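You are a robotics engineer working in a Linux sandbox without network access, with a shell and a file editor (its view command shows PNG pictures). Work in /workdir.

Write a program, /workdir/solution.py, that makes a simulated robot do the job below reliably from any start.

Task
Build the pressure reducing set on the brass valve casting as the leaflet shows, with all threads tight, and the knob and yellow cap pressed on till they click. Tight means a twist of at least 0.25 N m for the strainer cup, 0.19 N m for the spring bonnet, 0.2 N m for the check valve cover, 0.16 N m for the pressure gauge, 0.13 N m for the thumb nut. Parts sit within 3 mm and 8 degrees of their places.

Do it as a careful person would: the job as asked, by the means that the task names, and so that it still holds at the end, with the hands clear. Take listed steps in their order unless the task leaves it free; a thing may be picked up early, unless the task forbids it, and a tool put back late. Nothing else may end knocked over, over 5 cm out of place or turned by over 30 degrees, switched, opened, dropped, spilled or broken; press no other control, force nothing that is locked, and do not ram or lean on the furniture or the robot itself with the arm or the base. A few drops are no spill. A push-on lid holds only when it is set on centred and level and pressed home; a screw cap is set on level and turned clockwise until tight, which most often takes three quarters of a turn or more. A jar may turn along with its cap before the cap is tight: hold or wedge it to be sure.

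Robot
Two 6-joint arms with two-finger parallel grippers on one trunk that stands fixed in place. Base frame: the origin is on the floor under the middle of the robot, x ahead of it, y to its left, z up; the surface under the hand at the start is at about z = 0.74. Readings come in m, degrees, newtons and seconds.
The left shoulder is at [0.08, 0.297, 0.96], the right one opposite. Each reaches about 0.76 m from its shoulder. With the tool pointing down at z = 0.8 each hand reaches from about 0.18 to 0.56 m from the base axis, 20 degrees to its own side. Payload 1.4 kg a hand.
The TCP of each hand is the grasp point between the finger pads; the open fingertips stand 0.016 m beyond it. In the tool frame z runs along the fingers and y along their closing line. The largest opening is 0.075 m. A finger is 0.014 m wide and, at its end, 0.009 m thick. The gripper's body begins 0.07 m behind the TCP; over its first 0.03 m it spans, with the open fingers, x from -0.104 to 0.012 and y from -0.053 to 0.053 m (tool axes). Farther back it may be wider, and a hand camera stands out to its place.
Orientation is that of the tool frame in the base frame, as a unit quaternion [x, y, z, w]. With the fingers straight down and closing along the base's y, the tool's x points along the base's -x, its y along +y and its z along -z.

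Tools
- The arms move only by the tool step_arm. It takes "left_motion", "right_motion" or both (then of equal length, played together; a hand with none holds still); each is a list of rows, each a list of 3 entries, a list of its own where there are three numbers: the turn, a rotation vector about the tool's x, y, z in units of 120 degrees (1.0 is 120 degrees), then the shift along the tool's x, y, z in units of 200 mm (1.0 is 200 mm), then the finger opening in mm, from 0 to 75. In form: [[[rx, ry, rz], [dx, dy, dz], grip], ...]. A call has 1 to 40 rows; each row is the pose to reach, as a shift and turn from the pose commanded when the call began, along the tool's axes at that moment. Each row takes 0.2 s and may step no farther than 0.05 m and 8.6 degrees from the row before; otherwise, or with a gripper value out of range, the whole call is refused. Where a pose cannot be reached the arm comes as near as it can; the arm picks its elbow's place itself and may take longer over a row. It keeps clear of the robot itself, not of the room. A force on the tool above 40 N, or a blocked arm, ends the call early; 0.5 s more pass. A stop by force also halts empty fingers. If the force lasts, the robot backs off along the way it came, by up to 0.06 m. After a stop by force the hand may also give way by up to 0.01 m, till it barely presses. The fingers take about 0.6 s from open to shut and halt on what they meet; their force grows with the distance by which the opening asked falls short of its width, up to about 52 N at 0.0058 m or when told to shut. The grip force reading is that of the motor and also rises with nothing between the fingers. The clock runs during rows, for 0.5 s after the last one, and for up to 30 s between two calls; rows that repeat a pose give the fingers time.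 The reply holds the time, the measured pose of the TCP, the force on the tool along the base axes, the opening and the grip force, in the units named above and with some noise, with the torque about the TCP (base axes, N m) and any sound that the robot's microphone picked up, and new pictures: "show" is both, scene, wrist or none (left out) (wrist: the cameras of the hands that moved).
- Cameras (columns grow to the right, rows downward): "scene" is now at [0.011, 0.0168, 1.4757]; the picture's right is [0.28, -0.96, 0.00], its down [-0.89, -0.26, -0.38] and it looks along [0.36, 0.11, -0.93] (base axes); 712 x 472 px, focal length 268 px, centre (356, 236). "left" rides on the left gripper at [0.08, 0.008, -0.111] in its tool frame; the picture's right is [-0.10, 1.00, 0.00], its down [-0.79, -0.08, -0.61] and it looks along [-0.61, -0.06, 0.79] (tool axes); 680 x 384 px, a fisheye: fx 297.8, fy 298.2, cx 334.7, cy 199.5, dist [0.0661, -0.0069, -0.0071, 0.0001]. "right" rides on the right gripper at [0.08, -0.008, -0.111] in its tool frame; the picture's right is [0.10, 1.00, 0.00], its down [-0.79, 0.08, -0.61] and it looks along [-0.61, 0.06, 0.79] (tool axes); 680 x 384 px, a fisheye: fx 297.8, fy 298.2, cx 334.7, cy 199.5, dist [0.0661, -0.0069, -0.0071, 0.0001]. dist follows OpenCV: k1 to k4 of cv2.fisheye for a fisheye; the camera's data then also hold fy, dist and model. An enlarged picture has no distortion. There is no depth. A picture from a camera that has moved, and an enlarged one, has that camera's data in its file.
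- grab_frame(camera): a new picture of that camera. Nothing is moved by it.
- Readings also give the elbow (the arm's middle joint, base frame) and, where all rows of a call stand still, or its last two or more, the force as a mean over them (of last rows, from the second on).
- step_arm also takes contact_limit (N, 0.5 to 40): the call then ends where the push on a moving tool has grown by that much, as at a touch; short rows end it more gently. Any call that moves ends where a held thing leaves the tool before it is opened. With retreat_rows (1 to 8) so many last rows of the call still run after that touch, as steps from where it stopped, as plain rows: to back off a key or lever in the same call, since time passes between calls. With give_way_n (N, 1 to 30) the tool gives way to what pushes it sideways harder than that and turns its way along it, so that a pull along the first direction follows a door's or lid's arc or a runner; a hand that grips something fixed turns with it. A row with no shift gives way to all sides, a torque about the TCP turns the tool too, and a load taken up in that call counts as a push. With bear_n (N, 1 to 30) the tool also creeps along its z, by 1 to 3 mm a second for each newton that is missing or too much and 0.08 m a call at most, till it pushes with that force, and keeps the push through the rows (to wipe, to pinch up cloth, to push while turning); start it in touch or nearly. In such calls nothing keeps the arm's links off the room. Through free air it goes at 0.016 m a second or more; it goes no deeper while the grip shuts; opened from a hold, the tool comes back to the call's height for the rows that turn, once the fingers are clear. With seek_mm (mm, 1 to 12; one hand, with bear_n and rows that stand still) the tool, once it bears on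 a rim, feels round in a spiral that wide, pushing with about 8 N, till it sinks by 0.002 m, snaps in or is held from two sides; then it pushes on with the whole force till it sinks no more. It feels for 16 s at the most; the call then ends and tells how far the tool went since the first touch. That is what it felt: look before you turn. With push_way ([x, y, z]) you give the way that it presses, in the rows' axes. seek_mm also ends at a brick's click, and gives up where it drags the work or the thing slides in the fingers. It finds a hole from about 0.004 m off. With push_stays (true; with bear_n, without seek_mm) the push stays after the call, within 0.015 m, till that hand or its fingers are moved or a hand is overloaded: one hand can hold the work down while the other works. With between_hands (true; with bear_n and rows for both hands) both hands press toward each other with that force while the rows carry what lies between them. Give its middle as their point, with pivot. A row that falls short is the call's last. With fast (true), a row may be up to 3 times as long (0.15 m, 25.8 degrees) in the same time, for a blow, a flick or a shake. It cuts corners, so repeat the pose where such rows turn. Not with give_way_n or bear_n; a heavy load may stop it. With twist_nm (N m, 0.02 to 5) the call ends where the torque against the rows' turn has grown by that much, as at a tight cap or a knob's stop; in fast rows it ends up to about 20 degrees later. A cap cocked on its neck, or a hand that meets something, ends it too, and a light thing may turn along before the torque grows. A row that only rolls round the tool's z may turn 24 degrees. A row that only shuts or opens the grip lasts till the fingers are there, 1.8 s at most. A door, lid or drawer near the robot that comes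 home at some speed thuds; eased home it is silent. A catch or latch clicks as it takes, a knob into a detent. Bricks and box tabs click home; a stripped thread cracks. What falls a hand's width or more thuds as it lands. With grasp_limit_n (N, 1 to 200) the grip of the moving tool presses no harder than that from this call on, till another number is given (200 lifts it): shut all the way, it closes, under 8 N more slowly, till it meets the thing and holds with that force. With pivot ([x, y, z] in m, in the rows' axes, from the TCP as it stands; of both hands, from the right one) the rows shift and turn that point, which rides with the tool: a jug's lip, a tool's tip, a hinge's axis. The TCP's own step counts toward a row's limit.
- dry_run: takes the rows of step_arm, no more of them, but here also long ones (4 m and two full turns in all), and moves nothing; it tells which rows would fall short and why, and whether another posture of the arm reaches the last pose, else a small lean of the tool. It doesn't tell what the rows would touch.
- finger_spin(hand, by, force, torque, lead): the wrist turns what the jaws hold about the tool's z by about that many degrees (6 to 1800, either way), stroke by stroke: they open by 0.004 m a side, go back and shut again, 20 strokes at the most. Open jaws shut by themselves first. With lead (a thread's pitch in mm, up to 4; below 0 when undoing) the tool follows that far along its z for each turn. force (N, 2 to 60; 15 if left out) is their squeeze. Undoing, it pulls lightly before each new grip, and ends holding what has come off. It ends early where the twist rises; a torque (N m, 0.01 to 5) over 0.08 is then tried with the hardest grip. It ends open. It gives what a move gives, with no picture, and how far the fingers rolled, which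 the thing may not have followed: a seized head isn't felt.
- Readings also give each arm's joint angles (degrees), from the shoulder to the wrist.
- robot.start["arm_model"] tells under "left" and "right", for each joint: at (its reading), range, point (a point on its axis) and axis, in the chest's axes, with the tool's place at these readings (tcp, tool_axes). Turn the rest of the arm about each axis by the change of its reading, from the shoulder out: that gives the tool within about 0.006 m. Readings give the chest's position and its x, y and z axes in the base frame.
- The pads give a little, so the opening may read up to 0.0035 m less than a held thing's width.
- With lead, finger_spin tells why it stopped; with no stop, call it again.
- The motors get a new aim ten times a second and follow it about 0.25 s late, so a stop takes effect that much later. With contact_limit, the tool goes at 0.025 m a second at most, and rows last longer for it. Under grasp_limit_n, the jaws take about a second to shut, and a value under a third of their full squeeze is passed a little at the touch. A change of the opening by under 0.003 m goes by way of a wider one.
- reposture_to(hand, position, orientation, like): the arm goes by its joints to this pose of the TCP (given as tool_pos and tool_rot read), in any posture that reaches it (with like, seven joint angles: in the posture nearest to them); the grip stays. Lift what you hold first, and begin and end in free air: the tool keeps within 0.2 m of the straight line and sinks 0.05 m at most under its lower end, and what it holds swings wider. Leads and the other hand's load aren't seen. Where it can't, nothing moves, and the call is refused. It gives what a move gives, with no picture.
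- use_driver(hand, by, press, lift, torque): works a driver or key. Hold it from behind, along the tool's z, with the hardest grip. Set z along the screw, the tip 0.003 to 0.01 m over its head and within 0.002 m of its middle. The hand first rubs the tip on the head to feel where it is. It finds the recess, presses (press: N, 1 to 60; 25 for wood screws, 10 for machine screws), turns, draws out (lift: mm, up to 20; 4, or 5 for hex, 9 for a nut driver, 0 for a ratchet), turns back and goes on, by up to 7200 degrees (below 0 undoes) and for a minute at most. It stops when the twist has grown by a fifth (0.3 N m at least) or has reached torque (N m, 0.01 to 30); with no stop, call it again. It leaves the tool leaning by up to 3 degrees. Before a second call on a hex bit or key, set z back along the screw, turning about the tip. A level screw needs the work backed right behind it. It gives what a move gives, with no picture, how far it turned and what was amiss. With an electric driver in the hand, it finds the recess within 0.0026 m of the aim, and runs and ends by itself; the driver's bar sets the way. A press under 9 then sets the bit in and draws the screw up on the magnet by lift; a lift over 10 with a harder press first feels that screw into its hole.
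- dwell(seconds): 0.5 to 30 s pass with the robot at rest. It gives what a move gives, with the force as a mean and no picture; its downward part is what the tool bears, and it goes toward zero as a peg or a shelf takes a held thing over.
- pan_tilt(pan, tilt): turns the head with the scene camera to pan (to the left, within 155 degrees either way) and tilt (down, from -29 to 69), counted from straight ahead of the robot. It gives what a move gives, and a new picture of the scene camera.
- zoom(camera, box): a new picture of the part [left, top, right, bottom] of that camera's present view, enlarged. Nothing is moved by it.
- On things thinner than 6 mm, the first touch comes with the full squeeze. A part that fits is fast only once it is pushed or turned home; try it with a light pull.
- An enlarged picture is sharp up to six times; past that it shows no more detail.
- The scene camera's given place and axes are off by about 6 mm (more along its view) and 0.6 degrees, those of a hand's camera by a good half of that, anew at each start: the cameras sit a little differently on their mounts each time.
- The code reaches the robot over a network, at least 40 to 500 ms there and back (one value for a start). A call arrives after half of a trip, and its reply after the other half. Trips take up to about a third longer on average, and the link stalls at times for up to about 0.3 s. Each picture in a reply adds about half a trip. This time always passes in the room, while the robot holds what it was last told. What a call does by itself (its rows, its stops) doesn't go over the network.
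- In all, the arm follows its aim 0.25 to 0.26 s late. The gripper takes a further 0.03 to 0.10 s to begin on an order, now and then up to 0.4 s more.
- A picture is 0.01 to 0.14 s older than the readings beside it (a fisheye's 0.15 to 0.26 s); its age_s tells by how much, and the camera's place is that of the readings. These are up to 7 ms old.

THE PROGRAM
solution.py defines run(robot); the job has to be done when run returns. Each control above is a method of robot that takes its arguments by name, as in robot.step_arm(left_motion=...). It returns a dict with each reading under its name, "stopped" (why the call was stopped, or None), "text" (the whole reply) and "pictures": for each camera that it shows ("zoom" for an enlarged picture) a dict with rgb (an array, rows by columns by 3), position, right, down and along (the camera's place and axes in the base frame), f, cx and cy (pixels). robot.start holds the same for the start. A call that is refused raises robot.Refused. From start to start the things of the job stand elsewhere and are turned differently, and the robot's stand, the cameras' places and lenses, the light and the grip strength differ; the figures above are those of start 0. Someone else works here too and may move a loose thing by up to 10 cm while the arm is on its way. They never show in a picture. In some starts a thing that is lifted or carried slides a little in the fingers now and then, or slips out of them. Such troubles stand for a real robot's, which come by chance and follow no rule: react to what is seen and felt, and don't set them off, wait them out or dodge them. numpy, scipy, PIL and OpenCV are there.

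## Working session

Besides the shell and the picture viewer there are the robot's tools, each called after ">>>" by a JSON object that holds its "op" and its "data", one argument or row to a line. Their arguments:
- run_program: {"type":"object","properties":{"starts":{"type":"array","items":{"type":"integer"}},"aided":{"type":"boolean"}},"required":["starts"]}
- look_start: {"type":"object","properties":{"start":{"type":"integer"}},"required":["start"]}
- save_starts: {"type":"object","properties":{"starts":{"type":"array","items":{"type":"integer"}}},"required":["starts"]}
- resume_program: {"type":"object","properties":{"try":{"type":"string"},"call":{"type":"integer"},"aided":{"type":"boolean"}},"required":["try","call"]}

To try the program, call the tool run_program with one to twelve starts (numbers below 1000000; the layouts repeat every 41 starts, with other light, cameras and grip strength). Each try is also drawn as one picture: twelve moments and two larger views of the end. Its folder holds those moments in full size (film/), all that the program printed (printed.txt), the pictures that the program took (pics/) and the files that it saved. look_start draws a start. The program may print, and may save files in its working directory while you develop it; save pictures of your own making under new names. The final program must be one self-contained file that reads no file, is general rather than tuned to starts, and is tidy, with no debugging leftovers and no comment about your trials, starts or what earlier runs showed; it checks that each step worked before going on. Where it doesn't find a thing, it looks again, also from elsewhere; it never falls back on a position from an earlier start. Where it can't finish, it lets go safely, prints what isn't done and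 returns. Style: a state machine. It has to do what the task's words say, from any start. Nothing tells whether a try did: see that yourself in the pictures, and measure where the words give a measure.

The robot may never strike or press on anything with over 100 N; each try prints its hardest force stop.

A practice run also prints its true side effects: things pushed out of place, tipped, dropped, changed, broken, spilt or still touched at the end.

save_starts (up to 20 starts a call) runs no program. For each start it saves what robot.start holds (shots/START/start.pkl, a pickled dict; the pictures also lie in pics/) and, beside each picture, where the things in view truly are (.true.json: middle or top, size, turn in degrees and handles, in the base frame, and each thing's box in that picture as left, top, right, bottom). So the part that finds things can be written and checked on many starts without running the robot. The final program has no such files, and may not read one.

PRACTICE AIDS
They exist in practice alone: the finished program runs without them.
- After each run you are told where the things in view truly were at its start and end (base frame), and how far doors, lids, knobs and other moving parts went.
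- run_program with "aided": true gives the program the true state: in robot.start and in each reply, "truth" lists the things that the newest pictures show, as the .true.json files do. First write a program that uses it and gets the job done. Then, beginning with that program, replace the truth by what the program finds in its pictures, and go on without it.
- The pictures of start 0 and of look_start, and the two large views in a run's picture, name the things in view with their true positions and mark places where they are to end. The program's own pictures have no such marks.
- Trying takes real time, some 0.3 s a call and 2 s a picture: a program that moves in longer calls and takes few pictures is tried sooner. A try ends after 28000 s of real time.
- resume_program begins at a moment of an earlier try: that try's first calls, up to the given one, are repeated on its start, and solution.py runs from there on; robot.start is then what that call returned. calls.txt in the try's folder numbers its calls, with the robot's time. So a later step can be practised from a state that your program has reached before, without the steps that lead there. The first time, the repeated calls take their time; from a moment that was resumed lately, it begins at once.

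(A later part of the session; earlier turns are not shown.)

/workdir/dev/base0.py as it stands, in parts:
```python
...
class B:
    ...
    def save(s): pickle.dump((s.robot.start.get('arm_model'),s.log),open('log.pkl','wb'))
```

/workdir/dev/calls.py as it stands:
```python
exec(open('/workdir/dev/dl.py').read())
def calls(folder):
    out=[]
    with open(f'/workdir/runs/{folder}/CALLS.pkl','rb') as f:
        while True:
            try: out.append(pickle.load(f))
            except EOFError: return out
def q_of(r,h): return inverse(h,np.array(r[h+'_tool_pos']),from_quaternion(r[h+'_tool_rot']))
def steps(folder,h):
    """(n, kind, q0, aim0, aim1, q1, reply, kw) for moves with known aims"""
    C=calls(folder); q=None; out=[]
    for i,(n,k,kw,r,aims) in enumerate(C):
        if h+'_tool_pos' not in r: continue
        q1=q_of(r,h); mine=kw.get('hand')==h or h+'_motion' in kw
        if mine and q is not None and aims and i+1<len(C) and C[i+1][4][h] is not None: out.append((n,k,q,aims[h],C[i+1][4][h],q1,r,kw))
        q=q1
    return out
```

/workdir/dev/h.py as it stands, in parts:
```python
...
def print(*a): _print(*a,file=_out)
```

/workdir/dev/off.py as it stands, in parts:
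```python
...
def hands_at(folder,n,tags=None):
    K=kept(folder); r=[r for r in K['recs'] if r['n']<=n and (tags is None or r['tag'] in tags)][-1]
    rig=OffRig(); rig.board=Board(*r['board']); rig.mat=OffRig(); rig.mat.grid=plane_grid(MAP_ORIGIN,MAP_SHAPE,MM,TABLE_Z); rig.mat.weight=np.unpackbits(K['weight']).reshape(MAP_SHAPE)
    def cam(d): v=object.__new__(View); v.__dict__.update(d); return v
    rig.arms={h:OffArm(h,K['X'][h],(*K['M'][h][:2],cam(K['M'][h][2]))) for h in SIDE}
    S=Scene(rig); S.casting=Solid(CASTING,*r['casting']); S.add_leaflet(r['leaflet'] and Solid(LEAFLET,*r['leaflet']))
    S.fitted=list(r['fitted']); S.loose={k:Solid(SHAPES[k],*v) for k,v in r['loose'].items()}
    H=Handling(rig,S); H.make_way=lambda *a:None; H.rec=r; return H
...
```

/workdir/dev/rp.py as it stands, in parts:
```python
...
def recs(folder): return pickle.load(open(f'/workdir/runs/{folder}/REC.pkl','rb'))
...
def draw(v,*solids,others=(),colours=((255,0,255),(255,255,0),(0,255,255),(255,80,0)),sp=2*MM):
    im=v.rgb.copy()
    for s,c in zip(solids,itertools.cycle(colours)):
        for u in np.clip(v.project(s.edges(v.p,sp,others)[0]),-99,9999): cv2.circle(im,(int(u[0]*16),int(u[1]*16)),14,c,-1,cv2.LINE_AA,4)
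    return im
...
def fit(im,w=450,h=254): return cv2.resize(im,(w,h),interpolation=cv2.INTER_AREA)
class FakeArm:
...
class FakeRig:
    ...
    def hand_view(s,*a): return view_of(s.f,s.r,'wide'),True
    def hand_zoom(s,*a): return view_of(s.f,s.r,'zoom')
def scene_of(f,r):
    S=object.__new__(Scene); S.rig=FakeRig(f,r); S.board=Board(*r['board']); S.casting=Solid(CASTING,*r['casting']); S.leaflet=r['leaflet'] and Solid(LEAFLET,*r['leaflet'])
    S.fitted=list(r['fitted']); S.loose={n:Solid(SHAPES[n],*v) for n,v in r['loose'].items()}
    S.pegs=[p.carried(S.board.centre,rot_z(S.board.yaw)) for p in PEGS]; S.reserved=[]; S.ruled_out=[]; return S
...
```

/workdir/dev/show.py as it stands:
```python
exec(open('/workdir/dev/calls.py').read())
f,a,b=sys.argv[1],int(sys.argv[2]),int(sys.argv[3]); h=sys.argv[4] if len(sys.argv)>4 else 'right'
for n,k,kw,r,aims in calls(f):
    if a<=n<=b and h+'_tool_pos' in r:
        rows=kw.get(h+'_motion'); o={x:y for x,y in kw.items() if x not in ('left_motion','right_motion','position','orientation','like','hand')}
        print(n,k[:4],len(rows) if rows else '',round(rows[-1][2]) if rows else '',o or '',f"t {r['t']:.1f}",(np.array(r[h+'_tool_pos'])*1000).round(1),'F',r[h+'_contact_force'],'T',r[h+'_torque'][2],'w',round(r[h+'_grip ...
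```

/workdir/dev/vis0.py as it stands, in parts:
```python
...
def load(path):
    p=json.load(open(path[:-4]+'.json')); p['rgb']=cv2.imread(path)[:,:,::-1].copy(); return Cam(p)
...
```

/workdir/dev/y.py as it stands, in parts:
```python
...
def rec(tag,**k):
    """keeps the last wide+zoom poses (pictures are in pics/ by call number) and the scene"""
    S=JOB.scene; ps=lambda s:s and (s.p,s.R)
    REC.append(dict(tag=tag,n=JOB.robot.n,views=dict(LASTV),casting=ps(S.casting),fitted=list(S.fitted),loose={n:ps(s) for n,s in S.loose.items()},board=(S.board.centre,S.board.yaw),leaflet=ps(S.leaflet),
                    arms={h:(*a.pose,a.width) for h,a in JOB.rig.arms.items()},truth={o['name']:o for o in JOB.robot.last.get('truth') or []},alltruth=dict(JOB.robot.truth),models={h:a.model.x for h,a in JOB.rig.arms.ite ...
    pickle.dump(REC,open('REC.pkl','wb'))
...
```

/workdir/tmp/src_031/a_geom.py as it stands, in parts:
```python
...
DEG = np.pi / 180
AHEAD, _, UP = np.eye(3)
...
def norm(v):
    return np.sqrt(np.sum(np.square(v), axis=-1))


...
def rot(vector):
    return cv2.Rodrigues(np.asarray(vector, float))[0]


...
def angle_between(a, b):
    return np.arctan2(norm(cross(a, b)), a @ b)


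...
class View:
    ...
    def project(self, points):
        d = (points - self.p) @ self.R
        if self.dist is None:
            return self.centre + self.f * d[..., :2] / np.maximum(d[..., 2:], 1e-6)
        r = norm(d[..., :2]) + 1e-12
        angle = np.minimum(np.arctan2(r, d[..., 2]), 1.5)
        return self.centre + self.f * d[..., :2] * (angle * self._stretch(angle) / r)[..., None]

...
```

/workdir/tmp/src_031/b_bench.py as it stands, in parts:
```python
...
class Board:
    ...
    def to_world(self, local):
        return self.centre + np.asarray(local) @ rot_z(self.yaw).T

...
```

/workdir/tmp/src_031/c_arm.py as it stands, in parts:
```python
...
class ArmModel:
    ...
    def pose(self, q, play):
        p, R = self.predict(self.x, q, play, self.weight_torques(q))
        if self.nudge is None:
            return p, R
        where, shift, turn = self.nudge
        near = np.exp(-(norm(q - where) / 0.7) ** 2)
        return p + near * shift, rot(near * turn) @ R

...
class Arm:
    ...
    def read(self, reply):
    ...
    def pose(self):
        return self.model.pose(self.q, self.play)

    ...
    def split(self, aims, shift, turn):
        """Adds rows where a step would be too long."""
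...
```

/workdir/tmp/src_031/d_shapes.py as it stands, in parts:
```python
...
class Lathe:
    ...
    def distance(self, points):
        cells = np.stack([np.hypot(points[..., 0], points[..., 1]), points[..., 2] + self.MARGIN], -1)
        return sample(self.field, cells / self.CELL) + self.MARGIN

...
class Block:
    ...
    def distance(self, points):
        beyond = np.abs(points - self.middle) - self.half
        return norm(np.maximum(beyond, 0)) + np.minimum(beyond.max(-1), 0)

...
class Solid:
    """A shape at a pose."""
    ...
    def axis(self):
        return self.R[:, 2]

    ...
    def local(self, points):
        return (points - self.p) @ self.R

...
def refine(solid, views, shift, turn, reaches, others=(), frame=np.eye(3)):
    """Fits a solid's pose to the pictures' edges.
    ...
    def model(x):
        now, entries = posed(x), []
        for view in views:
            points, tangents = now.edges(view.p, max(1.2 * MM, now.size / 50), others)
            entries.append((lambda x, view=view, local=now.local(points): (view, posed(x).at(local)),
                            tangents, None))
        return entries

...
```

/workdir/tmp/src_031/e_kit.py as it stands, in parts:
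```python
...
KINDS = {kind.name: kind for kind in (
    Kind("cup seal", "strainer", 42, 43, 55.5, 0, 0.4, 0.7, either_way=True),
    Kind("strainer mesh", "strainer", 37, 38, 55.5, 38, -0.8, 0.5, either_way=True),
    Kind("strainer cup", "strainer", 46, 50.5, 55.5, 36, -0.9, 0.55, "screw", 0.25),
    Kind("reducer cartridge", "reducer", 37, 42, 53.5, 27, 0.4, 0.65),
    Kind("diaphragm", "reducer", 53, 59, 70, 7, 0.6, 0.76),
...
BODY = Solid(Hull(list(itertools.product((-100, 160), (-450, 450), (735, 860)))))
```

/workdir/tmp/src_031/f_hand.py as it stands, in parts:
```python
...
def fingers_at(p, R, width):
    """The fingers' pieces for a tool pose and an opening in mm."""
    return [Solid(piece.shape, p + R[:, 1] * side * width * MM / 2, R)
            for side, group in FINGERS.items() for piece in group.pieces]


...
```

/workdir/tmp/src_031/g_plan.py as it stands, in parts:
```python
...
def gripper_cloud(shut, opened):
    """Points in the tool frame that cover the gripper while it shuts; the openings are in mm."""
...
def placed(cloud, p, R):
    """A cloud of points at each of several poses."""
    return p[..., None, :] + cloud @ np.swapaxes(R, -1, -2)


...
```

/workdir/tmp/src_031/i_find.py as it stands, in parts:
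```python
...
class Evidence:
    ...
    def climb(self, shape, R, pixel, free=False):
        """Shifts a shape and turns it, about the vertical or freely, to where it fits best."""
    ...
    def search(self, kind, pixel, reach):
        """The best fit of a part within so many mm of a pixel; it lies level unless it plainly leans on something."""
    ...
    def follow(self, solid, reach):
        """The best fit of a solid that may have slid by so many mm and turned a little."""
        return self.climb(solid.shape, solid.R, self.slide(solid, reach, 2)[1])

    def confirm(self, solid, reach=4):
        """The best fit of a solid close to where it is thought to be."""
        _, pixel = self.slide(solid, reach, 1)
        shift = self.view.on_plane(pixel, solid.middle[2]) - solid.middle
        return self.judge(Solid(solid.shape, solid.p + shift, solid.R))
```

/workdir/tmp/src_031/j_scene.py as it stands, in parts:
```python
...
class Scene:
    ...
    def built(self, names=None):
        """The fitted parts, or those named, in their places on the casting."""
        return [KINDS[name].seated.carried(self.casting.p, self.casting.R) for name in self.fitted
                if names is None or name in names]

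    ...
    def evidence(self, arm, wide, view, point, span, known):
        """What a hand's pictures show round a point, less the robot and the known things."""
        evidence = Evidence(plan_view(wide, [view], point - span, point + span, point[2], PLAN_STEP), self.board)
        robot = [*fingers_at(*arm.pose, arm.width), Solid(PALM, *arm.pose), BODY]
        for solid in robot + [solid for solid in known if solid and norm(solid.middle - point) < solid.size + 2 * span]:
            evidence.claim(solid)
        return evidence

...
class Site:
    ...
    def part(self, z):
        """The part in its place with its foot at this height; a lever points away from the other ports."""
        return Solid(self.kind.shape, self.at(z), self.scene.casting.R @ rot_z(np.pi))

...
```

```bash
cd /workdir && cat dev/u1.py; cat > tmp/a4.py <<'E'
exec(open('/workdir/dev/rp.py').read())
import sys
ims=[]
for folder in sorted(os.path.basename(d) for d in glob.glob('/workdir/runs/031_*')+glob.glob('/workdir/runs/028_*')):
  if not os.path.exists(f'/workdir/runs/{folder}/REC.pkl'): continue
  for r in recs(folder):
    if r['tag']!='look' or r['kind']!='stop lever': continue
    S=scene_of(folder,r); k=KINDS['stop lever']; part=Solid(k.shape,*r['was']); S.loose[k.name]=part
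    if part.p[2]>.758 and abs(part.axis[2])>.99 and norm(part.p[:2]-S.board.to_world([-.102,.02,0])[:2])<.02: continue
    arm=FakeArm(r['hand'],*r['arms'][r['hand']]); wide,view=S.rig.hand_view()[0],S.rig.hand_zoom()
    ev=S.evidence(arm,wide,view,part.middle,.14,[S.leaflet]); c=ev.confirm(part,6); px=ev.view.project(c.solid.middle)
    f=ev.follow(part,6); o=ev.search(k,px,8); fl=ev.climb(k.shape,o.solid.R@rot([np.pi,0,0]),ev.view.project(o.solid.middle))
    sh=[refine(s.solid,[view],[.003,.003,.0002],[.02,.02,.05],(2,1.5,1,.6),fingers_at(*arm.pose,arm.width))[1] for s in (f,o,fl)]
    print(folder,r['n'],'true',r['alltruth'][k.name]['tilt'],'was',round(angle_between(part.axis,UP)/DEG),f'conf {c.score:.0f} follow {f.score:.0f} {sh[0]:.2f}| search {o.score:.0f} {sh[1]:.2f} tilt {angle_between(o.solid.axis,UP)/DEG:.0f} | flipped {fl.score:.0f} {sh[2]:.2f}',flush=True)
    if folder=='031_start17' and r['n']==1412: ims=[fit(draw(view,s.solid),600,338) for s in (f,o)]; Image.fromarray(np.hstack(ims)).save('/workdir/tmp/m.png')
E
rm -f tmp/m.png; python3 tmp/a4.py
```

```text
"""replays all look_at calls of some runs"""
exec(open('/workdir/dev/rp.py').read())
Q=[]
for _n in ('confirm','search'):
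    def w(f):
        def g(self,*a,**k): r=f(self,*a,**k); Q.append(r); return r
        return g
    setattr(Evidence,_n,w(getattr(Evidence,_n)))
for f in sys.argv[1:]:
    out=[]
    for r in recs(f):
        if r['tag']!='look': continue
        S=scene_of(f,r); k=KINDS[r['kind']]; old=S.loose.get(k.name); S.loose[k.name]=Solid(k.shape,*r['was']); Q.clear()
        arm=FakeArm(r['hand'],*r['arms'][r['hand']]); new=S.look_at(arm,k); q=max(Q[:2],key=lambda s:s.quality)
        d=new and old and norm(new.middle-old.middle)*1000
        if not new or not old or d>0.7 or q.quality<0.35 or q.shown<0.75: out.append(f"n{r['n']} {k.name} q{q.quality:.2f} c{q.colour:.2f} o{q.outline:.2f} s{q.shown:.2f} old {bool(old)} new {bool(new)} d {d and round(d,1)}")
    print(f,*out,sep='\n   ',flush=True)
028_start10 1169 true 2 was 0 conf 1237 follow 1264 0.78| search 1247 0.78 tilt 0 | flipped 1243 0.78
028_start11 1192 true 2 was 0 conf 1170 follow 1202 0.82| search 1188 0.81 tilt 0 | flipped 1141 0.81
028_start14 1173 true 2 was 0 conf 1066 follow 1528 0.72| search 1523 0.72 tilt 0 | flipped 1579 0.71
028_start17 1273 true 2 was 0 conf 1133 follow 1133 0.82| search 1256 0.75 tilt 180 | flipped 1124 0.82
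028_start17 1279 true 2 was 179 conf 755 follow 755 0.57| search 711 0.57 tilt 180 | flipped 639 0.72
028_start17 1314 true 90 was 90 conf 178 follow 259 0.71| search -56 0.43 tilt 0 | flipped -176 0.48
028_start17 1354 true 180 was 0 conf 1259 follow 1301 0.70| search 1614 0.80 tilt 180 | flipped 1312 0.71
028_start17 1361 true 180 was 179 conf 1070 follow 1082 0.86| search 1198 0.86 tilt 180 | flipped 551 0.45
028_start17 1393 true 2 was 90 conf -537 follow -342 0.18| search 814 0.75 tilt 0 | flipped 845 0.60
028_start17 1404 true 2 was 0 conf 506 follow 724 0.82| search 610 0.83 tilt 0 | flipped 548 0.68
028_start18 1596 true 0 was 0 conf 884 follow 1162 0.68| search 1162 0.68 tilt 0 | flipped 1104 0.65
028_start18 1601 true 0 was 1 conf 219 follow 735 0.75| search 701 0.70 tilt 0 | flipped 613 0.67
028_start18 1606 true 0 was 1 conf 518 follow 1135 0.65| search 1085 0.65 tilt 0 | flipped 1100 0.64
028_start18 1611 true 0 was 1 conf 148 follow 676 0.70| search 770 0.71 tilt 0 | flipped 699 0.66
028_start18 1621 true 0 was 1 conf -32 follow 611 0.75| search 831 0.73 tilt 0 | flipped 723 0.67
028_start18 1626 true 0 was 1 conf 539 follow 1041 0.72| search 1155 0.64 tilt 180 | flipped 1088 0.66
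028_start18 1631 true 0 was 1 conf 157 follow 683 0.74| search 701 0.68 tilt 180 | flipped 684 0.71
028_start18 1636 true 0 was 1 conf 477 follow 1080 0.71| search 1132 0.68 tilt 0 | flipped 1128 0.65
028_start18 1641 true 0 was 1 conf 5 follow 745 0.71| search 704 0.72 tilt 0 | flipped 683 0.67
028_start18 1646 true 0 was 1 conf 482 follow 1108 0.72| search 1173 0.70 tilt 0 | flipped 1168 0.65
028_start18 1651 true 0 was 1 conf 99 follow 582 0.75| search 801 0.76 tilt 0 | flipped 605 0.63
028_start18 1656 true 0 was 1 conf 552 follow 1213 0.75| search 1229 0.66 tilt 0 | flipped 1227 0.70
028_start20 1364 true 2 was 0 conf 1025 follow 1122 0.86| search 1129 0.86 tilt 0 | flipped 1018 0.69
028_start21 1543 true 2 was 0 conf 1403 follow 1403 0.80| search 1406 0.79 tilt 0 | flipped 1444 0.72
028_start3 1395 true 2 was 0 conf 1407 follow 1438 0.81| search 1433 0.81 tilt 0 | flipped 1466 0.75
028_start5 1349 true 2 was 0 conf 1398 follow 1398 0.82| search 1379 0.82 tilt 0 | flipped 1379 0.74
028_start9 1507 true 2 was 0 conf 1371 follow 1495 0.74| search 1453 0.74 tilt 0 | flipped 1353 0.70
031_start17 1412 true 2 was 0 conf 817 follow 904 0.84| search 1096 0.76 tilt 180 | flipped 1077 0.84Traceback (most recent call last):
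  File "/workdir/tmp/a4.py", line 15, in <module>
    if folder=='031_start17' and r['n']==1412: ims=[fit(draw(view,s.solid),600,338) for s in (f,o)]; Image.fromarray(np.hstack(ims)).save('/workdir/tmp/m.png')
                                                                                                     ^^^^^
NameError: name 'Image' is not defined
```

View /workdir/tmp/m.png

```text
The path /workdir/tmp/m.png does not exist. Please provide a valid path.
```

```bash
cd /workdir && for s in 3 9 17 18 20 21 24 25 26 27 28 29; do echo "# $s"; grep "fasten" runs/031_start$s/OUT.txt | grep -v "^    fasten True \[ *-*[0-9]*\.[0-9]* " | sed 's/    fasten //' | cut -c1-330; done
```

```text
# 3
True 125 245 245 245 150 [ 8 9 10 11 10 8 10 8 7 12 9 10 9 8 ]False 1061 [ 3 6 5 12 15 22 28 32 34 38 42 49 59 ]True 1086 [ 0.8  3.6 44.7] F -0
True 165 240 240 240 124 [ 11 10 11 10 8 7 7 9 7 7 10 7 10 19 24 26 21 28 29 33 33 33 39 40 36 39 36 51 66 ]True 1079 [ 0.7  0.4 53.3] F 1
True -16 81 85 85 85 86 85 85 85 86 85 85 76 [ 0 9 7 10 5 8 10 11 10 9 2 6 8 8 11 ]False 1064 [ 6 8 7 8 13 23 24 27 35 34 43 39 48 49 ]True 1091 [ 1.3 -0.1 51.5] F 1
True 125 240 240 32! 2! 2! 203 34! [ 6 13 9 3 10 11 7 7 11 10 8 7 8 13 11 ]False 933 77 [ 8 9 4 7 9 7 8 7 8 2 8 5 4 5 ]False 1060 [ 7 11 11 19 24 20 21 20 25 23 26 28 33 30 32 33 31 32 24 30 24 29 25 37 29 ]False 1089 [ 15 44 66 ]True 1089 [ 3.3 -0.5 40.4] F 2
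True 100 165 165 165 165 165 165 165 165 164 165 165 165 [ 0 6 3 4 6 5 5 6 2 9 4 3 4 6 ]False 2129 [ 4 5 4 8 6 7 6 10 13 8 9 8 -4 8 8 ]False 2182 [ 8 11 18 19 23 21 22 28 28 25 28 32 30 34 42 ]True 2204 [ 2.6  2.4 54.3] F 1
# 9
True 125 240 240 239 166 [ 4 8 5 5 7 8 12 10 8 8 10 6 5 7 ]False 1061 [ 5 12 8 12 14 19 26 28 36 36 35 38 36 33 29 35 20 23 21 21 16 17 21 24 14 3 14 12 6 10 5 13 8 10 ]False 1087 [ 14 35 49 43 48 50 49 50 47 52 48 ]True 1099 [ 3.2 -4.8 44.6] F 2
True 22! 108 240 240 240 161 [ 5 12 8 9 11 6 6 7 8 10 8 13 18 23 23 22 27 26 31 30 36 37 37 36 38 39 39 74 ]True 1075 [ 1.9 -0.5 51.9] F 0
True 85 100 100 100 100 99 100 100 100 100 26 [ 10 10 7 8 15 9 11 13 9 6 6 14 8 11 ]False 1059 [ 2 9 6 12 6 10 15 18 22 24 28 ]False 1088 [ 21 29 31 31 38 37 33 30 30 25 25 16 8 31 39 46 50 ]True 1112 [ 1.1 -2.  49.5] F 2
True 110 200 200 199 199 102 [ 8 11 11 6 9 7 7 10 11 6 9 9 15 18 21 22 25 24 28 26 28 36 37 31 34 36 37 33 50 ]True 1080 [-0.5  1.9 39. ] F 1
True 80 135 134 135 135 135 135 134 135 135 135 135 135 135 135 123 [ 4 7 10 8 4 5 10 7 7 5 9 -1 7 6 6 ]False 2143 [ 5 4 6 9 3 13 15 14 7 3 6 17 17 22 17 21 19 28 24 31 29 30 30 33 36 34 39 42 ]True 2207 [ 2.   0.1 52.7] F -0
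# 17
True 119 211 210 210 210 50 [ 10 14 10 15 15 10 9 10 13 13 11 13 13 13 ]False 1060 [ 12 12 11 10 12 20 23 20 22 30 25 33 34 43 51 52 ]True 1090 [ 2.1 -0.9 44.9] F 2
True 100 215 215 215 215 49 [ 6 14 10 14 8 11 14 12 9 14 14 14 12 18 21 27 22 25 29 29 30 33 38 40 37 41 46 35 42 39 66 ]True 1082 [ 1.3  0.2 52.3] F 2
True 90 105 105 105 105 105 105 105 105 81 [ 12 10 10 12 11 15 11 11 15 ]False 1040 [ 12 11 6 6 5 12 6 10 13 14 29 27 27 36 35 45 51 ]True 1083 [ 0.7 -0.9 50.9] F 2
True 104 225 225 223! 223! [ 1 10 1 10 6 4 8 4 8 8 9 11 6 5 10 ]False 1053 [ 11 8 11 23 20 23 22 27 30 25 28 30 37 38 34 39 38 39 37 36 52 ]True 1085 [ 4.   1.2 38.5] F 2
True -39 68 70 70 70 70 70 70 70 70 70 70 70 70 70 70 70 70 70 70 70 70 70 70 70 70 70 70 70 70 59 [ 5 5 11 6 3 3 5 5 2 1 2 7 7 9 ]False 2140 [ 2 6 7 6 8 7 9 10 9 10 8 9 5 5 ]False 2190 [ 8 3 5 7 7 4 11 7 6 3 4 8 6 5 6 ]False 2244 [ 6 9 6 12 11 13 14 14 18 20 21 22 23 21 32 41 49 ]True 2283 [ 1.3  1.  54.8] F 0
# 18
True 124 239 239 239 168 [ 9 8 7 13 9 7 11 14 15 13 9 9 12 13 8 ]False 1063 [ 6 2 6 3 5 11 18 23 23 28 35 26 25 27 36 41 39 42 46 52 57 ]True 1102 [ 3.  -2.8 42.4] F 2
True 149 239 240 239 142 [ 11 10 10 12 15 11 10 10 13 11 13 15 20 19 19 29 29 32 33 38 39 37 36 41 42 43 40 55 ]True 1077 [ 1.3  1.  50.5] F 2
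True -16 56 59 60 60 60 60 60 60 60 60 60 60 60 61 60 60 54 [ 7 5 9 7 6 3 6 6 3 8 7 9 5 5 ]False 1061 [ -2 7 18 25 29 32 45 45 ]True 1071 [-2.8  7.4 50. ] F 2
True 120 170 170 170 170 170 40 [ 8 9 10 6 12 12 10 7 8 9 14 12 15 20 24 23 28 27 31 28 31 36 32 36 39 34 43 41 ]True 1079 [-0.6 -0.7 38.8] F 2
True 109 165 165 165 165 165 165 165 165 165 165 165 165 [ 3 -1 4 2 4 7 1 -2 0 1 6 7 1 2 ]False 2140 [ 8 4 8 7 4 5 9 9 12 15 18 22 20 25 27 24 30 31 34 34 37 35 38 44 ]True 2195 [ 3.   2.  54.4] F 2
# 20
True 119 240 240 240 171 [ 8 11 5 9 10 9 7 9 5 8 7 7 4 7 ]False 1060 [ 9 9 9 10 16 18 23 23 26 29 32 38 46 51 50 ]True 1086 [ 1.7 -1.2 45.1] F 2
True 120 240 240 240 171 [ 9 8 15 8 7 11 10 6 4 9 11 8 18 20 18 22 20 23 28 34 33 36 40 38 38 38 36 39 43 41 35 38 39 38 ]True 1080 [ 1.4  2.1 51.2] F 1
True 85 105 105 105 105 104 105 105 105 87 [ 12 5 7 7 8 10 5 6 11 10 9 12 10 9 12 ]False 1063 [ 10 9 14 19 21 22 23 29 33 36 42 41 48 50 ]True 1085 [ 0.5 -0.6 50.2] F 2
True 174 235 234 235 132 [ 9 12 8 6 14 15 7 9 9 9 10 13 18 17 18 21 19 21 21 28 24 29 25 29 36 32 41 36 32 45 59 ]True 1080 [ 1.9  0.2 38.1] F 2
False -51 81 85 85 85 85 85 85 85 85 85 85 85 85 85 85 85 85 85 85 85 85 85 85 85 45! [ 8 20 23 23 27 26 33 25 28 27 25 27 10 0 3 5 7 7 2 13 5 9 7 8 6 5 1 -2 2 -4 7 ]False 2125 [-4.4  0.4 56. ] F 0
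True [ 20 29 36 43 ]True 2127 [-0.2  0.1 56.5] F -0
# 21
True 170 240 240 240 120 [ 16 7 12 14 8 10 11 10 10 12 9 12 12 10 ]False 1060 [ 13 7 7 10 18 11 22 20 27 30 31 35 41 41 43 48 58 ]True 1091 [ 2.1  0.6 43. ] F 2
True 160 235 235 235 145 [ 10 11 10 9 9 12 12 10 9 7 8 8 15 20 22 24 30 29 29 32 33 35 40 35 37 19 38 36 42 37 36 42 67 ]True 1087 [ 3.6  0.8 51.7] F 3
True -16 71 75 75 75 75 75 75 75 75 75 75 75 75 39 [ 12 7 3 6 10 6 10 9 8 7 7 8 1 5 1 1 1 2 5 7 4 6 1 -1 -1 4 2 3 7 ]False 1049 [ 11 12 10 8 10 6 12 10 8 5 12 9 9 12 21 26 28 30 38 43 39 40 35 32 28 29 23 16 -4 ]False 1124 [ 15 23 36 48 50 ]True 1127 [ 1.7 -0.9 53.2] F 2
True 124 180 180 179 180 166 [ 4 13 11 9 13 10 10 11 12 12 9 13 21 21 25 22 26 28 25 29 29 35 32 40 34 34 38 35 52 ]True 1076 [ 0.9 -3.  38.5] F 1
True 115 155 155 155 155 155 155 155 155 155 155 155 155 117 [ 8 7 12 7 8 8 10 9 8 7 12 10 ]False 2132 [ 9 8 10 13 17 19 24 22 27 30 23 23 29 28 33 31 33 35 33 39 37 ]True 2168 [10.3  2.9 53.7] F 1
# 24
True 120 240 240 240 170 [ 11 9 9 9 10 5 4 8 10 5 12 6 8 8 ]False 1061 [ 9 10 9 8 20 23 15 34 33 42 46 47 48 53 ]True 1088 [ 3.3 -0.4 44.7] F 2
True 160 240 240 240 130 [ 10 7 7 6 8 9 10 5 11 6 8 13 10 19 18 20 20 26 28 30 27 30 34 36 37 37 36 41 36 58 ]True 1081 [ 2.8 -0.8 52.1] F 1
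True -17 67 70 70 70 70 70 70 70 70 70 70 71 71 70 31 [ 5 2 7 8 4 6 7 4 11 4 9 2 1 0 2 5 2 2 0 -1 1 0 3 -2 -3 -3 -3 7 -2 2 1 0 0 -2 ]False 1053 [ 3 5 5 -1 9 8 5 5 4 6 8 9 13 24 25 25 28 33 45 44 43 58 ]True 1111 [ 2.3 -0.3 53.7] F 1
True 126 180 180 180 181 164 [ 4 9 8 9 11 10 5 10 11 4 8 7 8 14 19 22 20 25 27 28 30 30 31 35 33 37 31 36 31 53 ]True 1083 [ 1.3 -3.2 38.5] F 1
True 100 160 160 160 160 160 160 160 160 160 160 160 160 69 [ 6 8 6 8 5 7 4 8 6 2 4 4 7 8 ]False 2140 [ 1 8 7 11 7 7 5 5 8 9 7 10 11 ]False 2186 [ 7 14 9 13 15 17 19 16 21 24 22 21 25 28 30 31 28 32 37 27 37 39 ]True 2225 [ 6.6  2.5 55.1] F 1
# 25
True 118 240 240 240 172 [ 10 9 7 8 7 7 11 10 9 11 10 10 14 11 ]False 1060 [ 7 7 3 17 18 13 20 27 26 34 39 41 44 47 46 60 ]True 1088 [ 2.6 -3.9 47. ] F 4
True 139 239 240 240 152 [ 11 7 13 10 6 13 10 9 7 7 9 15 17 20 23 21 27 27 32 33 32 32 43 37 34 42 43 47 ]True 1077 [ 1.4  2.6 50.7] F 2
True 85 100 100 100 100 100 100 99 100 99 28 [ 7 1 6 6 3 2 6 7 1 7 1 3 4 5 2 ]False 1063 [ 6 4 5 2 7 13 18 16 26 27 34 44 49 ]True 1092 [ 0.6 -0.6 49.8] F 2
True 165 240 208! 31 204! [ 21 45 57 ]True 848 [-1.4  1.4 39.6] F 0
True 95 145 145 144 145 145 145 145 145 145 145 145 145 145 113 [ 7 8 10 7 10 8 6 11 6 10 12 7 6 8 9 6 10 7 2 6 -1 4 8 2 -2 5 2 1 4 1 2 3 4 4 0 5 2 -1 -3 -1 3 2 -1 4 -2 2 ]False 2126 [ 8 8 6 5 7 8 8 6 10 6 9 5 9 11 10 ]False 2180 [ 8 9 9 7 12 14 16 19 21 23 24 26 38 40 ]True 2210 [ 2.2  1.5 54.9] F 1
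# 26
True 125 240 240 240 164 [ 5 6 9 7 4 10 4 11 6 9 10 4 7 8 ]False 1061 [ 8 10 4 10 15 17 30 27 33 34 39 44 51 43 50 50 ]True 1087 [ 3.1  2.  45.1] F 2
True 168 240 239 240 123 [ 8 9 7 9 10 14 9 8 10 9 4 7 9 14 ]False 1060 [ 16 20 21 18 28 24 29 25 32 37 36 38 33 35 39 36 54 ]True 1082 [ 3.3 -3.3 52.1] F 1
True -13 78 79 80 80 80 80 80 80 80 80 80 80 53 [ 7 9 11 1 7 12 8 8 7 ]False 1041 [ 4 5 10 13 3 10 7 8 11 17 19 18 21 24 32 35 36 51 51 ]True 1085 [ 0.5  0.4 51.2] F -0
True 179 245 245 245 43! [ 7 30 51 ]True 957 [ 3.7  1.6 40.6] F 1
True 100 160 160 160 160 160 160 160 160 160 160 160 160 69 [ 4 8 7 6 8 11 7 8 10 6 1 1 10 6 ]False 2141 [ 3 5 5 6 9 7 7 6 4 10 6 8 7 ]False 2187 [ 7 11 11 14 19 22 22 20 23 21 26 27 30 29 34 31 34 34 33 32 32 31 34 28 25 31 22 17 ]False 2234 [ 19 18 20 15 12 -1 10 29 36 41 ]True 2255 [ 5.8  1.1 52.1] F 2
# 27
True 32! 88 245 245 245 156 [ 8 13 9 11 7 8 4 10 9 5 7 6 6 4 ]False 1061 [ 9 2 5 4 12 18 27 27 33 36 46 44 45 40 35 46 33 34 31 37 36 34 26 25 21 30 31 35 20 ]False 1100 [ 6 25 39 54 63 ]True 1103 [ 6.4  2.5 45.6] F 1
True 165 195 195 195 195 65 [ 8 8 12 10 3 8 5 9 9 9 8 12 15 19 25 22 25 26 29 27 30 32 31 37 38 35 40 35 54 ]True 1080 [ 0.5 -0.2 52.4] F 0
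True -17 76 80 80 80 79 79 80 80 80 80 80 80 58 [ 5 3 5 5 6 8 5 7 ]False 1037 [ 4 7 6 6 5 8 9 6 4 8 12 16 24 27 37 38 46 47 ]True 1085 [ 1.7  2.2 50. ] F 1
True 125 185 184 185 185 146 [ 4 6 6 5 8 6 8 7 7 10 9 10 6 4 8 8 9 ]False 1053 [ 7 7 13 13 16 24 22 28 26 26 33 31 36 29 35 35 34 37 50 ]True 1085 [-0.2 -2.1 39.6] F 1
True 100 170 170 170 170 170 170 170 170 170 170 170 120 [ 7 8 8 8 7 8 7 1 7 11 10 11 9 17 11 ]False 2141 [ 18 18 22 22 29 24 27 20 28 32 33 36 33 35 38 35 35 35 41 ]True 2166 [ 8.   0.1 54.3] F 2
# 28
True 119 239 239 240 173 [ 9 12 7 12 5 8 7 11 11 11 12 10 7 10 ]False 1060 [ 6 7 7 8 13 21 23 23 20 21 28 29 35 37 38 41 49 50 57 ]True 1093 [ 2.8 -2.  43.6] F 2
True 129 244 244 244 147 [ 10 10 7 8 15 10 11 9 5 10 10 12 14 23 26 26 28 29 30 33 36 38 42 37 37 42 40 54 ]True 1079 [ 1.5 -0.2 51.9] F 2
True -12 31 35 35 35 34 35 35 35 35 35 35 35 35 35 35 35 35 35 35 35 35 34 35 35 35 35 35 35 35 [ 10 10 12 11 13 12 10 11 11 10 12 12 6 6 5 1 9 1 ]False 1047 [ 9 7 12 6 8 9 15 8 16 14 20 20 25 30 16 19 17 17 16 13 19 12 14 18 13 14 ]False 1087 [ 9 9 3 26 24 28 38 34 42 51 ]True 1103 [ 1.2  1.  49.1] F 1
True 125 140 140 140 140 140 140 46 [ 12 8 10 7 9 12 10 10 13 13 10 13 18 21 20 22 23 30 29 31 31 33 33 35 36 43 39 ]True 1075 [-0.5 -1.4 39. ] F 3
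True 139 195 195 195 195 195 195 195 195 195 195 [ 5 6 3 5 5 2 3 4 4 5 0 3 4 1 ]False 2139 [ 4 7 4 7 9 6 8 6 3 3 7 5 11 9 12 ]False 2193 [ 9 16 15 17 18 21 21 22 25 27 24 26 31 32 32 35 39 40 ]True 2219 [ 3.6 -0.3 52.9] F 1
# 29
True 184 239 239 23! 216 22! [ 2 12 9 1 5 5 8 5 4 11 8 7 7 8 12 ]False 976 33 [ 5 8 7 10 13 7 9 6 8 9 5 6 10 8 ]False 1060 [ 12 10 5 12 17 16 22 22 28 32 29 37 39 43 48 55 ]True 1087 [ 0.4  2.2 44.1] F 1
True -7 36 40 40 40 40 39 24! 23! 40 40 24! 40 40 40 40 40 39 39 40 40 40 28! 40 40 39 40 39 [ 12 9 5 6 11 8 8 8 4 5 8 1 12 ]False 1054 [ 12 16 15 16 24 23 25 29 25 28 28 25 32 42 34 35 36 34 50 58 ]True 1083 [ 0.6 -4.9 51.2] F 1
```

```bash
cd /workdir && python3 - <<'E'
import pickle
for s in (3,9,17,18,20,21,24,25,26,27,28):
    R=pickle.load(open(f'runs/031_start{s}/REC.pkl','rb')); t=R[-1]['alltruth']
    g=t['pressure gauge']; print(s,g['centre'],g['foot_top_z'],g['yaw'],g['tilt'],'casting',t['valve casting']['yaw'],[ (n.split()[-1],t[n]['foot_top_z']) for n in ('strainer cup','spring bonnet','check valve cover','thumb nut') if n in t])
E
awk '/== pressure gauge/,/== stop lever/' runs/031_start25/OUT.txt | cut -c1-200;  awk '/== pressure gauge/,/== stop lever/' runs/031_start26/OUT.txt | cut -c1-200
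```

```text
3 [0.332, -0.316, 0.8] [0.779, 0.821] -42.0 0 casting -76.0 [('cup', [0.786, 0.847]), ('bonnet', [0.793, 0.866]), ('cover', [0.793, 0.82]), ('nut', [0.796, 0.81])]
== pressure gauge t 1512
  look r pressure gauge mat 1 c0.88 s0.93 [0.69] moved [-0.75  0.11  0.24] tilt 0 0 n 1254
    closed at [-0.05 -0.6  -0.49]
  pick r pressure gauge c 1.3 lean 0 at [0.33 0.07] w 41/39.1 ok True t 1524
    yaw 85 span -165 75 d 446
    held [0.91] d [ 0.22  0.15 -0.  ] axis [-0.06 -0.11]
    port mat 1 [0.72] moved [-0.32  0.13] -0.0
    enter True L[ 0.4  0.6 55.6] S[-0.2 -0.1 43. ]  start 44 n 1282
    fasten True 165 240 208! 31 204! [ 21 45 57 ]True 848 [-1.4  1.4 39.6] F 0
    port mat 1 f0.32 [0.4, 0.39, 0.29, 0.34, 0.3, 0.24] moved [-0.21 -0.45] -0.2
    SEEN dz 1.2 tilt 0 sh 0.94 TRUE [ 0.63 -0.27] dz 0 tilt 0  t 1625 n 1318
== stop lever t 1625
== pressure gauge t 1479
  look l pressure gauge mat 1 c0.86 s0.86 [0.57] moved [ 0.07 -0.49  0.12] tilt 0 None n 1116
    closed at [-0.48  0.41 -0.23]
  pick l pressure gauge c 1.1 lean 0 at [0.49 0.08] w 41/39.3 ok True t 1495
  put [ 0.29 -0.08  0.74] q 0
  look r pressure gauge mat 1 c0.91 s0.91 [0.88] moved [ 0.06 -0.1   0.28] tilt 0 None n 1141
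    closed at [-1.23 -0.25 -0.12]
  pick r pressure gauge c 0.9 lean 0 at [ 0.29 -0.08] w 41/39.5 ok True t 1526
    yaw 40 span -180 65 d 313
    held [0.92] d [0.42 0.12 0.  ] axis [ 0.05 -0.03]
    port mat 1 [0.47] moved [-0.55  0.73] -0.0
    enter True L[ 0.6  0.2 54. ] S[-0.7 -1.2 43.9]  start 44 n 1162
    fasten True 179 245 245 245 43! [ 7 30 51 ]True 957 [ 3.7  1.6 40.6] F 1
    port mat 1 f0.30 [0.42, 0.44, 0.38, 0.33, 0.29, 0.27] moved [1.54 0.41] 0.3
    SEEN dz 0.7 tilt 0 sh 0.90 TRUE None  t 1631 n 1199
== stop lever t 1631Traceback (most recent call last):
  File "<stdin>", line 4, in <module>
KeyError: 'pressure gauge'
```

```bash
cd /workdir && ls runs/031_start25 | head -20; for s in 3 9 17 18 20 21 24 25 26 27 28; do echo -n "$s: "; awk '/== pressure gauge/,/== stop lever/' runs/031_start$s/OUT.txt | grep "SEEN\|yaw" | tr '\n' ' ' | cut -c1-200; echo; done; python3 dev/show.py 031_start25 1283 1314 right | cut -c1-220
```

```text
CALLS.pkl
OUT.txt
REC.pkl
calls.txt
film
film.png
pics
printed.txt
solution.py
3:     yaw -0 span -125 115 d 279     SEEN dz -0.1 tilt 0 sh 0.90 TRUE [-0.58 -0.16] dz -1 tilt 0  t 1908 n 1496 

9:     yaw 55 span -110 90 d 411     SEEN dz 0.6 tilt 0 sh 0.92 TRUE None  t 1727 n 1275 

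17:     yaw 50 span -105 120 d 368     SEEN dz 0.5 tilt 0 sh 0.90 TRUE None  t 1780 n 1364 

18:     yaw -0 span -120 50 d 338     yaw -0 span -120 50 d 337     SEEN dz 0.7 tilt 0 sh 0.95 TRUE [0.51 0.7 ] dz -1 tilt 0  t 1960 n 1479 

20:     yaw 85 span -175 60 d 452     SEEN dz 0.8 tilt 0 sh 0.92 TRUE [0.25 0.24] dz -1 tilt 0  t 2027 n 1391 

21:     yaw -0 span -125 55 d 407     SEEN dz -1.0 tilt 0 sh 0.96 TRUE [-0.38  0.83] dz -1 tilt 0  t 2025 n 1459 

24:     yaw 5 span -125 55 d 350     SEEN dz 0.8 tilt 0 sh 0.94 TRUE [-0.87  0.09] dz -1 tilt 0  t 1632 n 1338 

25:     yaw 85 span -165 75 d 446     SEEN dz 1.2 tilt 0 sh 0.94 TRUE [ 0.63 -0.27] dz 0 tilt 0  t 1625 n 1318 

26:     yaw 40 span -180 65 d 313     SEEN dz 0.7 tilt 0 sh 0.90 TRUE None  t 1631 n 1199 

27:     yaw -20 span -125 60 d 284     SEEN dz 0.7 tilt 0 sh 0.92 TRUE [-0.63  0.33] dz -1 tilt 0  t 2025 n 1300 

28:     yaw -5 span -125 15 d 265     SEEN dz 0.8 tilt 0 sh 0.88 TRUE [ 0.75 -0.24] dz -1 tilt 0  t 2130 n 1745 

1283 step 22 0 {'twist_nm': 0.24, 'bear_n': 4} t 1549.5 [413.2 -15.4 829.6] F [0.6, -0.5, 7.7] T 0.09 w 39.1 53.3 roll 113.9  
1284 repo    t 1550.3 [412.9 -15.6 830.6] F [0.4, 0.3, -0.3] T 0.05 w 39.1 52.3 roll 113.8  
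1285 step 1 49  t 1551.3 [413.1 -15.7 830.5] F [0.0, -0.6, -0.2] T 0.0 w 49.2 0.1 roll 113.8  
1286 step 16 49 {'fast': True} t 1555.1 [409.7 -12.8 832.8] F [2.6, 3.6, -0.3] T -0.05 w 49.2 0.0 roll -115.5  
1287 repo    t 1555.9 [410.4 -14.8 832.8] F [2.7, 3.1, -1.0] T 0.02 w 49.2 0.0 roll -115.4  
1288 repo    t 1556.7 [410.8 -15.3 833.2] F [-1.8, -1.4, -2.5] T -0.01 w 49.2 0.0 roll -115.4  
1289 step 1 0  t 1558.2 [411.1 -15.3 833.5] F [-0.6, 0.9, 0.4] T -0.04 w 39.6 52.8 roll -115.5  
1290 step 33 0 {'twist_nm': 0.24} t 1569.1 [414.2 -16.2 832. ] F [4.4, 3.0, -0.1] T 0.1 w 39.6 52.8 roll 113.7  
1291 step 1 49  t 1570.4 [413.2 -16.2 831.5] F [4.3, 1.7, -0.9] T 0.07 w 49.3 0.1 roll 114.3  
1292 step 16 49 {'fast': True} t 1574.3 [408.1 -12.7 831.9] F [3.6, 4.6, -0.3] T -0.04 w 49.3 0.0 roll -115.1  
1293 repo    t 1575.2 [410.8 -15.6 831.8] F [0.1, 0.5, -2.3] T -0.03 w 49.3 0.0 roll -115.5  
1294 step 1 0  t 1576.6 [411.1 -15.1 832.2] F [0.7, 0.5, -0.6] T -0.01 w 39.4 52.3 roll -115.8  
1295 step 33 0 {'twist_nm': 0.24} t 1586.6 [412.4 -18.5 828.3] F [-5.3, -1.2, 0.7] T -0.14 w 39.4 52.8 roll 81.6 stopped in row 31 (right hand): the torque grew by the amount asked; the commanded pose is now the measured
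1296 repo    t 1587.5 [412.2 -17.5 828.6] F [1.8, 1.8, 0.3] T 0.05 w 39.4 53.0 roll 81.8  
1297 step 5 0 {'twist_nm': 0.24} t 1589.4 [411.4 -16.8 830.4] F [4.2, 1.8, 1.2] T 0.07 w 39.4 52.5 roll 113.3  
1298 step 1 49  t 1590.4 [411.5 -16.3 830.1] F [3.1, 1.6, -0.8] T 0.05 w 49.1 0.1 roll 113.9  
1299 step 16 49 {'fast': True} t 1594.3 [409.5 -13.3 830. ] F [3.0, 4.5, -0.7] T -0.05 w 49.1 0.0 roll -115.5  
1300 repo    t 1595.1 [410.5 -14.5 830.6] F [0.7, 1.2, -0.6] T -0.05 w 49.1 0.0 roll -115.5  
1301 repo    t 1595.9 [410.8 -14.6 831.5] F [0.0, 0.1, -2.6] T -0.06 w 49.1 0.0 roll -115.6  
1302 step 1 0  t 1596.9 [410.4 -15.7 831.5] F [-2.8, -1.0, -0.6] T -0.05 w 39.2 53.4 roll -115.4  
1303 step 32 0 {'twist_nm': 0.24} t 1606.9 [411.6 -16.2 827.9] F [-3.5, -1.8, -0.3] T -0.12 w 39.2 53.2 roll 78.3 stopped in row 29 (right hand): the torque grew by the amount asked; the commanded pose is now the measure
1304 step 6 0 {'bear_n': 14.4} t 1608.7 [411.9 -15.6 825.9] F [-0.5, -1.1, 10.0] T -0.04 w 39.2 53.0 roll 78.4  
1305 step 3 0 {'bear_n': 14.4} t 1609.8 [412.3 -15.4 825.3] F [1.3, 0.3, 13.9] T 0.21 w 39.2 53.0 roll 78.6  
1306 step 3 0 {'bear_n': 14.4} t 1611.0 [412.2 -15.2 825.2] F [4.2, 0.7, 15.5] T 0.45 w 39.2 53.1 roll 78.7  
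1307 step 3 0 {'bear_n': 14.4} t 1612.2 [412.5 -15.5 825.1] F [2.1, 0.8, 15.3] T 0.57 w 39.2 53.2 roll 78.9  
1308 repo    t 1613.0 [411.2 -15.3 827.8] F [-0.3, 0.9, 0.1] T 0.07 w 39.2 52.8 roll 78.6  
1309 repo    t 1613.8 [411.2 -15.3 828. ] F [0.0, -0.5, -0.5] T 0.02 w 39.2 53.7 roll 78.6  
1310 step 2 48  t 1614.9 [412.8 -13.1 828.6] F [0.2, 0.3, 0.2] T 0.06 w 48.2 0.1 roll 78.0  
1311 step 5 48  t 1616.5 [412.7 -14.1 868.1] F [-0.4, -0.3, -1.6] T 0.02 w 48.2 0.1 roll 78.1  
1312 step 1 75  t 1617.5 [413.3 -13.5 870.7] F [3.8, 2.7, 0.0] T 0.04 w 75.1 0.0 roll 78.1  
1313 dwel   {'seconds': 0.5} t 1618.6 [413.4 -13.6 870.6] F [2.5, 2.3, -0.6] T 0.05 w 75.1 0.1 roll 78.1  
```

```bash
cd /workdir && cat > tmp/a5.py <<'E'
exec(open('/workdir/dev/off.py').read())
def one(folder,ns):
    C={c[0]:c for c in calls(folder)}
    for n in ns:
        H=hands_at(folder,n); S=H.scene; arm=H.right; arm.model.x=H.rec['models']['right']; q=q_of(C[n][3],'right'); p,R=arm.model.pose(q,np.zeros(6))
        cl=placed(gripper_cloud(41,41),p,R); c=S.casting
        print(folder,n,'tcp',c.local(p)*1000,'-x',(-R[:,0])@c.R,'q',q/DEG)
        for nm,so in list(zip(S.fitted,S.built()))+list(S.loose.items())+[('leaflet',S.leaflet),('body',BODY)]:
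            d=so.distance(cl)
            if d.min()<.02 and 'gauge' not in nm: print('    ',nm,round(d.min()*1000,1),gripper_cloud(41,41)[d.argmin()]*1000)
one('031_start25',[1295,1303])
for f in ('031_start17','031_start26','031_start3'):
    R=recs(f); a=[r['n'] for r in R if r['tag']=='port' and r['kind']=='pressure gauge']
    one(f,[c[0] for c in calls(f) if a[0]<c[0]<a[-1] and c[3].get('stopped') and 'torque' in c[3]['stopped']])
E
python3 tmp/a5.py
```

```text
031_start25 1295 tcp [120.16   0.86  83.64] -x [-0.9  -0.44  0.02] q [33.34 42.98 80.28 52.49 -0.69 81.52]
     spring bonnet 12.5 [-94.  -50.5 -52. ]
     setting knob 4.2 [-94.  -44.5 -52. ]
     check valve cover 19.8 [-31.16 -26.34 -10.  ]
     test point cap 16.8 [-11.03 -20.5   11.5 ]
031_start25 1303 tcp [122.61   0.88  83.44] -x [-0.87 -0.49 -0.  ] q [33.26 44.   78.74 53.29  0.48 78.35]
     spring bonnet 10.9 [-94.  -50.5 -52. ]
     setting knob 2.1 [-94.  -50.5 -52. ]
     check valve cover 19.5 [-31.16 -32.18 -10.  ]
     test point cap 17.1 [-11.03 -20.5   11.5 ]
031_start17 1302 tcp [123.08  -0.15  86.24] -x [-0.89 -0.46  0.  ] q [ 39.28  29.63 103.15  46.19   3.43  94.24]
     spring bonnet 13.3 [-94.  -50.5 -52. ]
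     setting knob 4.7 [-94.  -50.5 -52. ]
     test point cap 19.0 [-11.03 -20.5   11.5 ]
031_start17 1308 tcp [122.39  -1.26  85.59] -x [-0.88 -0.47  0.01] q [ 39.28  29.73 103.09  45.99   3.02  93.73]
     spring bonnet 12.9 [-94.  -50.5 -52. ]
     setting knob 4.5 [-94.  -50.5 -52. ]
     test point cap 17.4 [ -8.77 -20.5   14.  ]
031_start26 1184 tcp [120.7    3.25  84.18] -x [-0.93  0.38  0.01] q [-10.26  21.26 116.73  42.46   0.52 -71.45]
     spring bonnet 13.3 [-94.   44.5 -52. ]
     setting knob 3.9 [-94.   44.5 -52. ]
     test point cap 16.6 [-11.03  20.5   11.5 ]
031_start3 1402 tcp [122.61   2.94  85.08] -x [-0.92  0.39 -0.  ] q [  5.54  14.63 126.16  40.91  -0.39 -77.65]
     spring bonnet 13.9 [-94.   50.5 -52. ]
     setting knob 4.2 [-94.   50.5 -52. ]
     test point cap 18.3 [-11.03  20.5   11.5 ]
031_start3 1404 tcp [122.43   0.72  85.5 ] -x [-0.91  0.42  0.  ] q [  5.24  14.93 125.63  41.76  -0.09 -75.67]
     spring bonnet 14.3 [-94.   50.5 -52. ]
     setting knob 5.4 [-94.   44.5 -52. ]
     test point cap 19.0 [-11.03  20.5   11.5 ]
031_start3 1406 tcp [121.77   0.32  85.67] -x [-0.89  0.46 -0.  ] q [  5.3   14.96 125.55  41.59  -0.17 -73.25]
     spring bonnet 13.5 [-94.   50.5 -52. ]
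     setting knob 5.3 [-94.   50.5 -52. ]
     test point cap 18.2 [-8.77 20.5  14.  ]
031_start3 1416 tcp [123.32   4.15  83.65] -x [-0.91  0.42 -0.  ] q [  5.35  15.26 125.72  40.57  -0.39 -75.56]
     spring bonnet 12.0 [-94.   50.5 -52. ]
     setting knob 2.7 [-94.   50.5 -52. ]
     test point cap 16.6 [-11.03  20.5   11.5 ]
```

```bash
cd /workdir && cat dev/b1.py; python3 dev/b1.py 2>&1 | tail -20
```

```text
"""spans at the ports and first grasps for the kept scenes"""
exec(open('/workdir/dev/off.py').read())
for f in sys.argv[1:]:
    R=kept(f)['recs']; out=[]
    for i,k in enumerate(KINDS.values()):
        if k.name not in('strainer cup','spring bonnet','fibre washer','check valve','check valve cover','test point cap','pressure gauge','stop lever','thumb nut'): continue
        r=[r for r in R if r['tag'] in('survey','check') and len(r['fitted'])<=i][-1]
        H=hands_at(f,r['n'],('survey','check')); S=H.scene; S.fitted=list(KINDS)[:i]; S.loose={n:p for n,p in S.loose.items() if n not in S.fitted}
        s=Site(S,k); c,y,on,back=s.plan(s.best_hold(),fitting_width(k))
        out.append(f'{k.name.split()[-1][:4]} {c:.1f}'+(f'/{(back-on)/DEG:.0f}' if k.fix=='screw' else ''))
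    print(f[9:],*out,flush=True)
```

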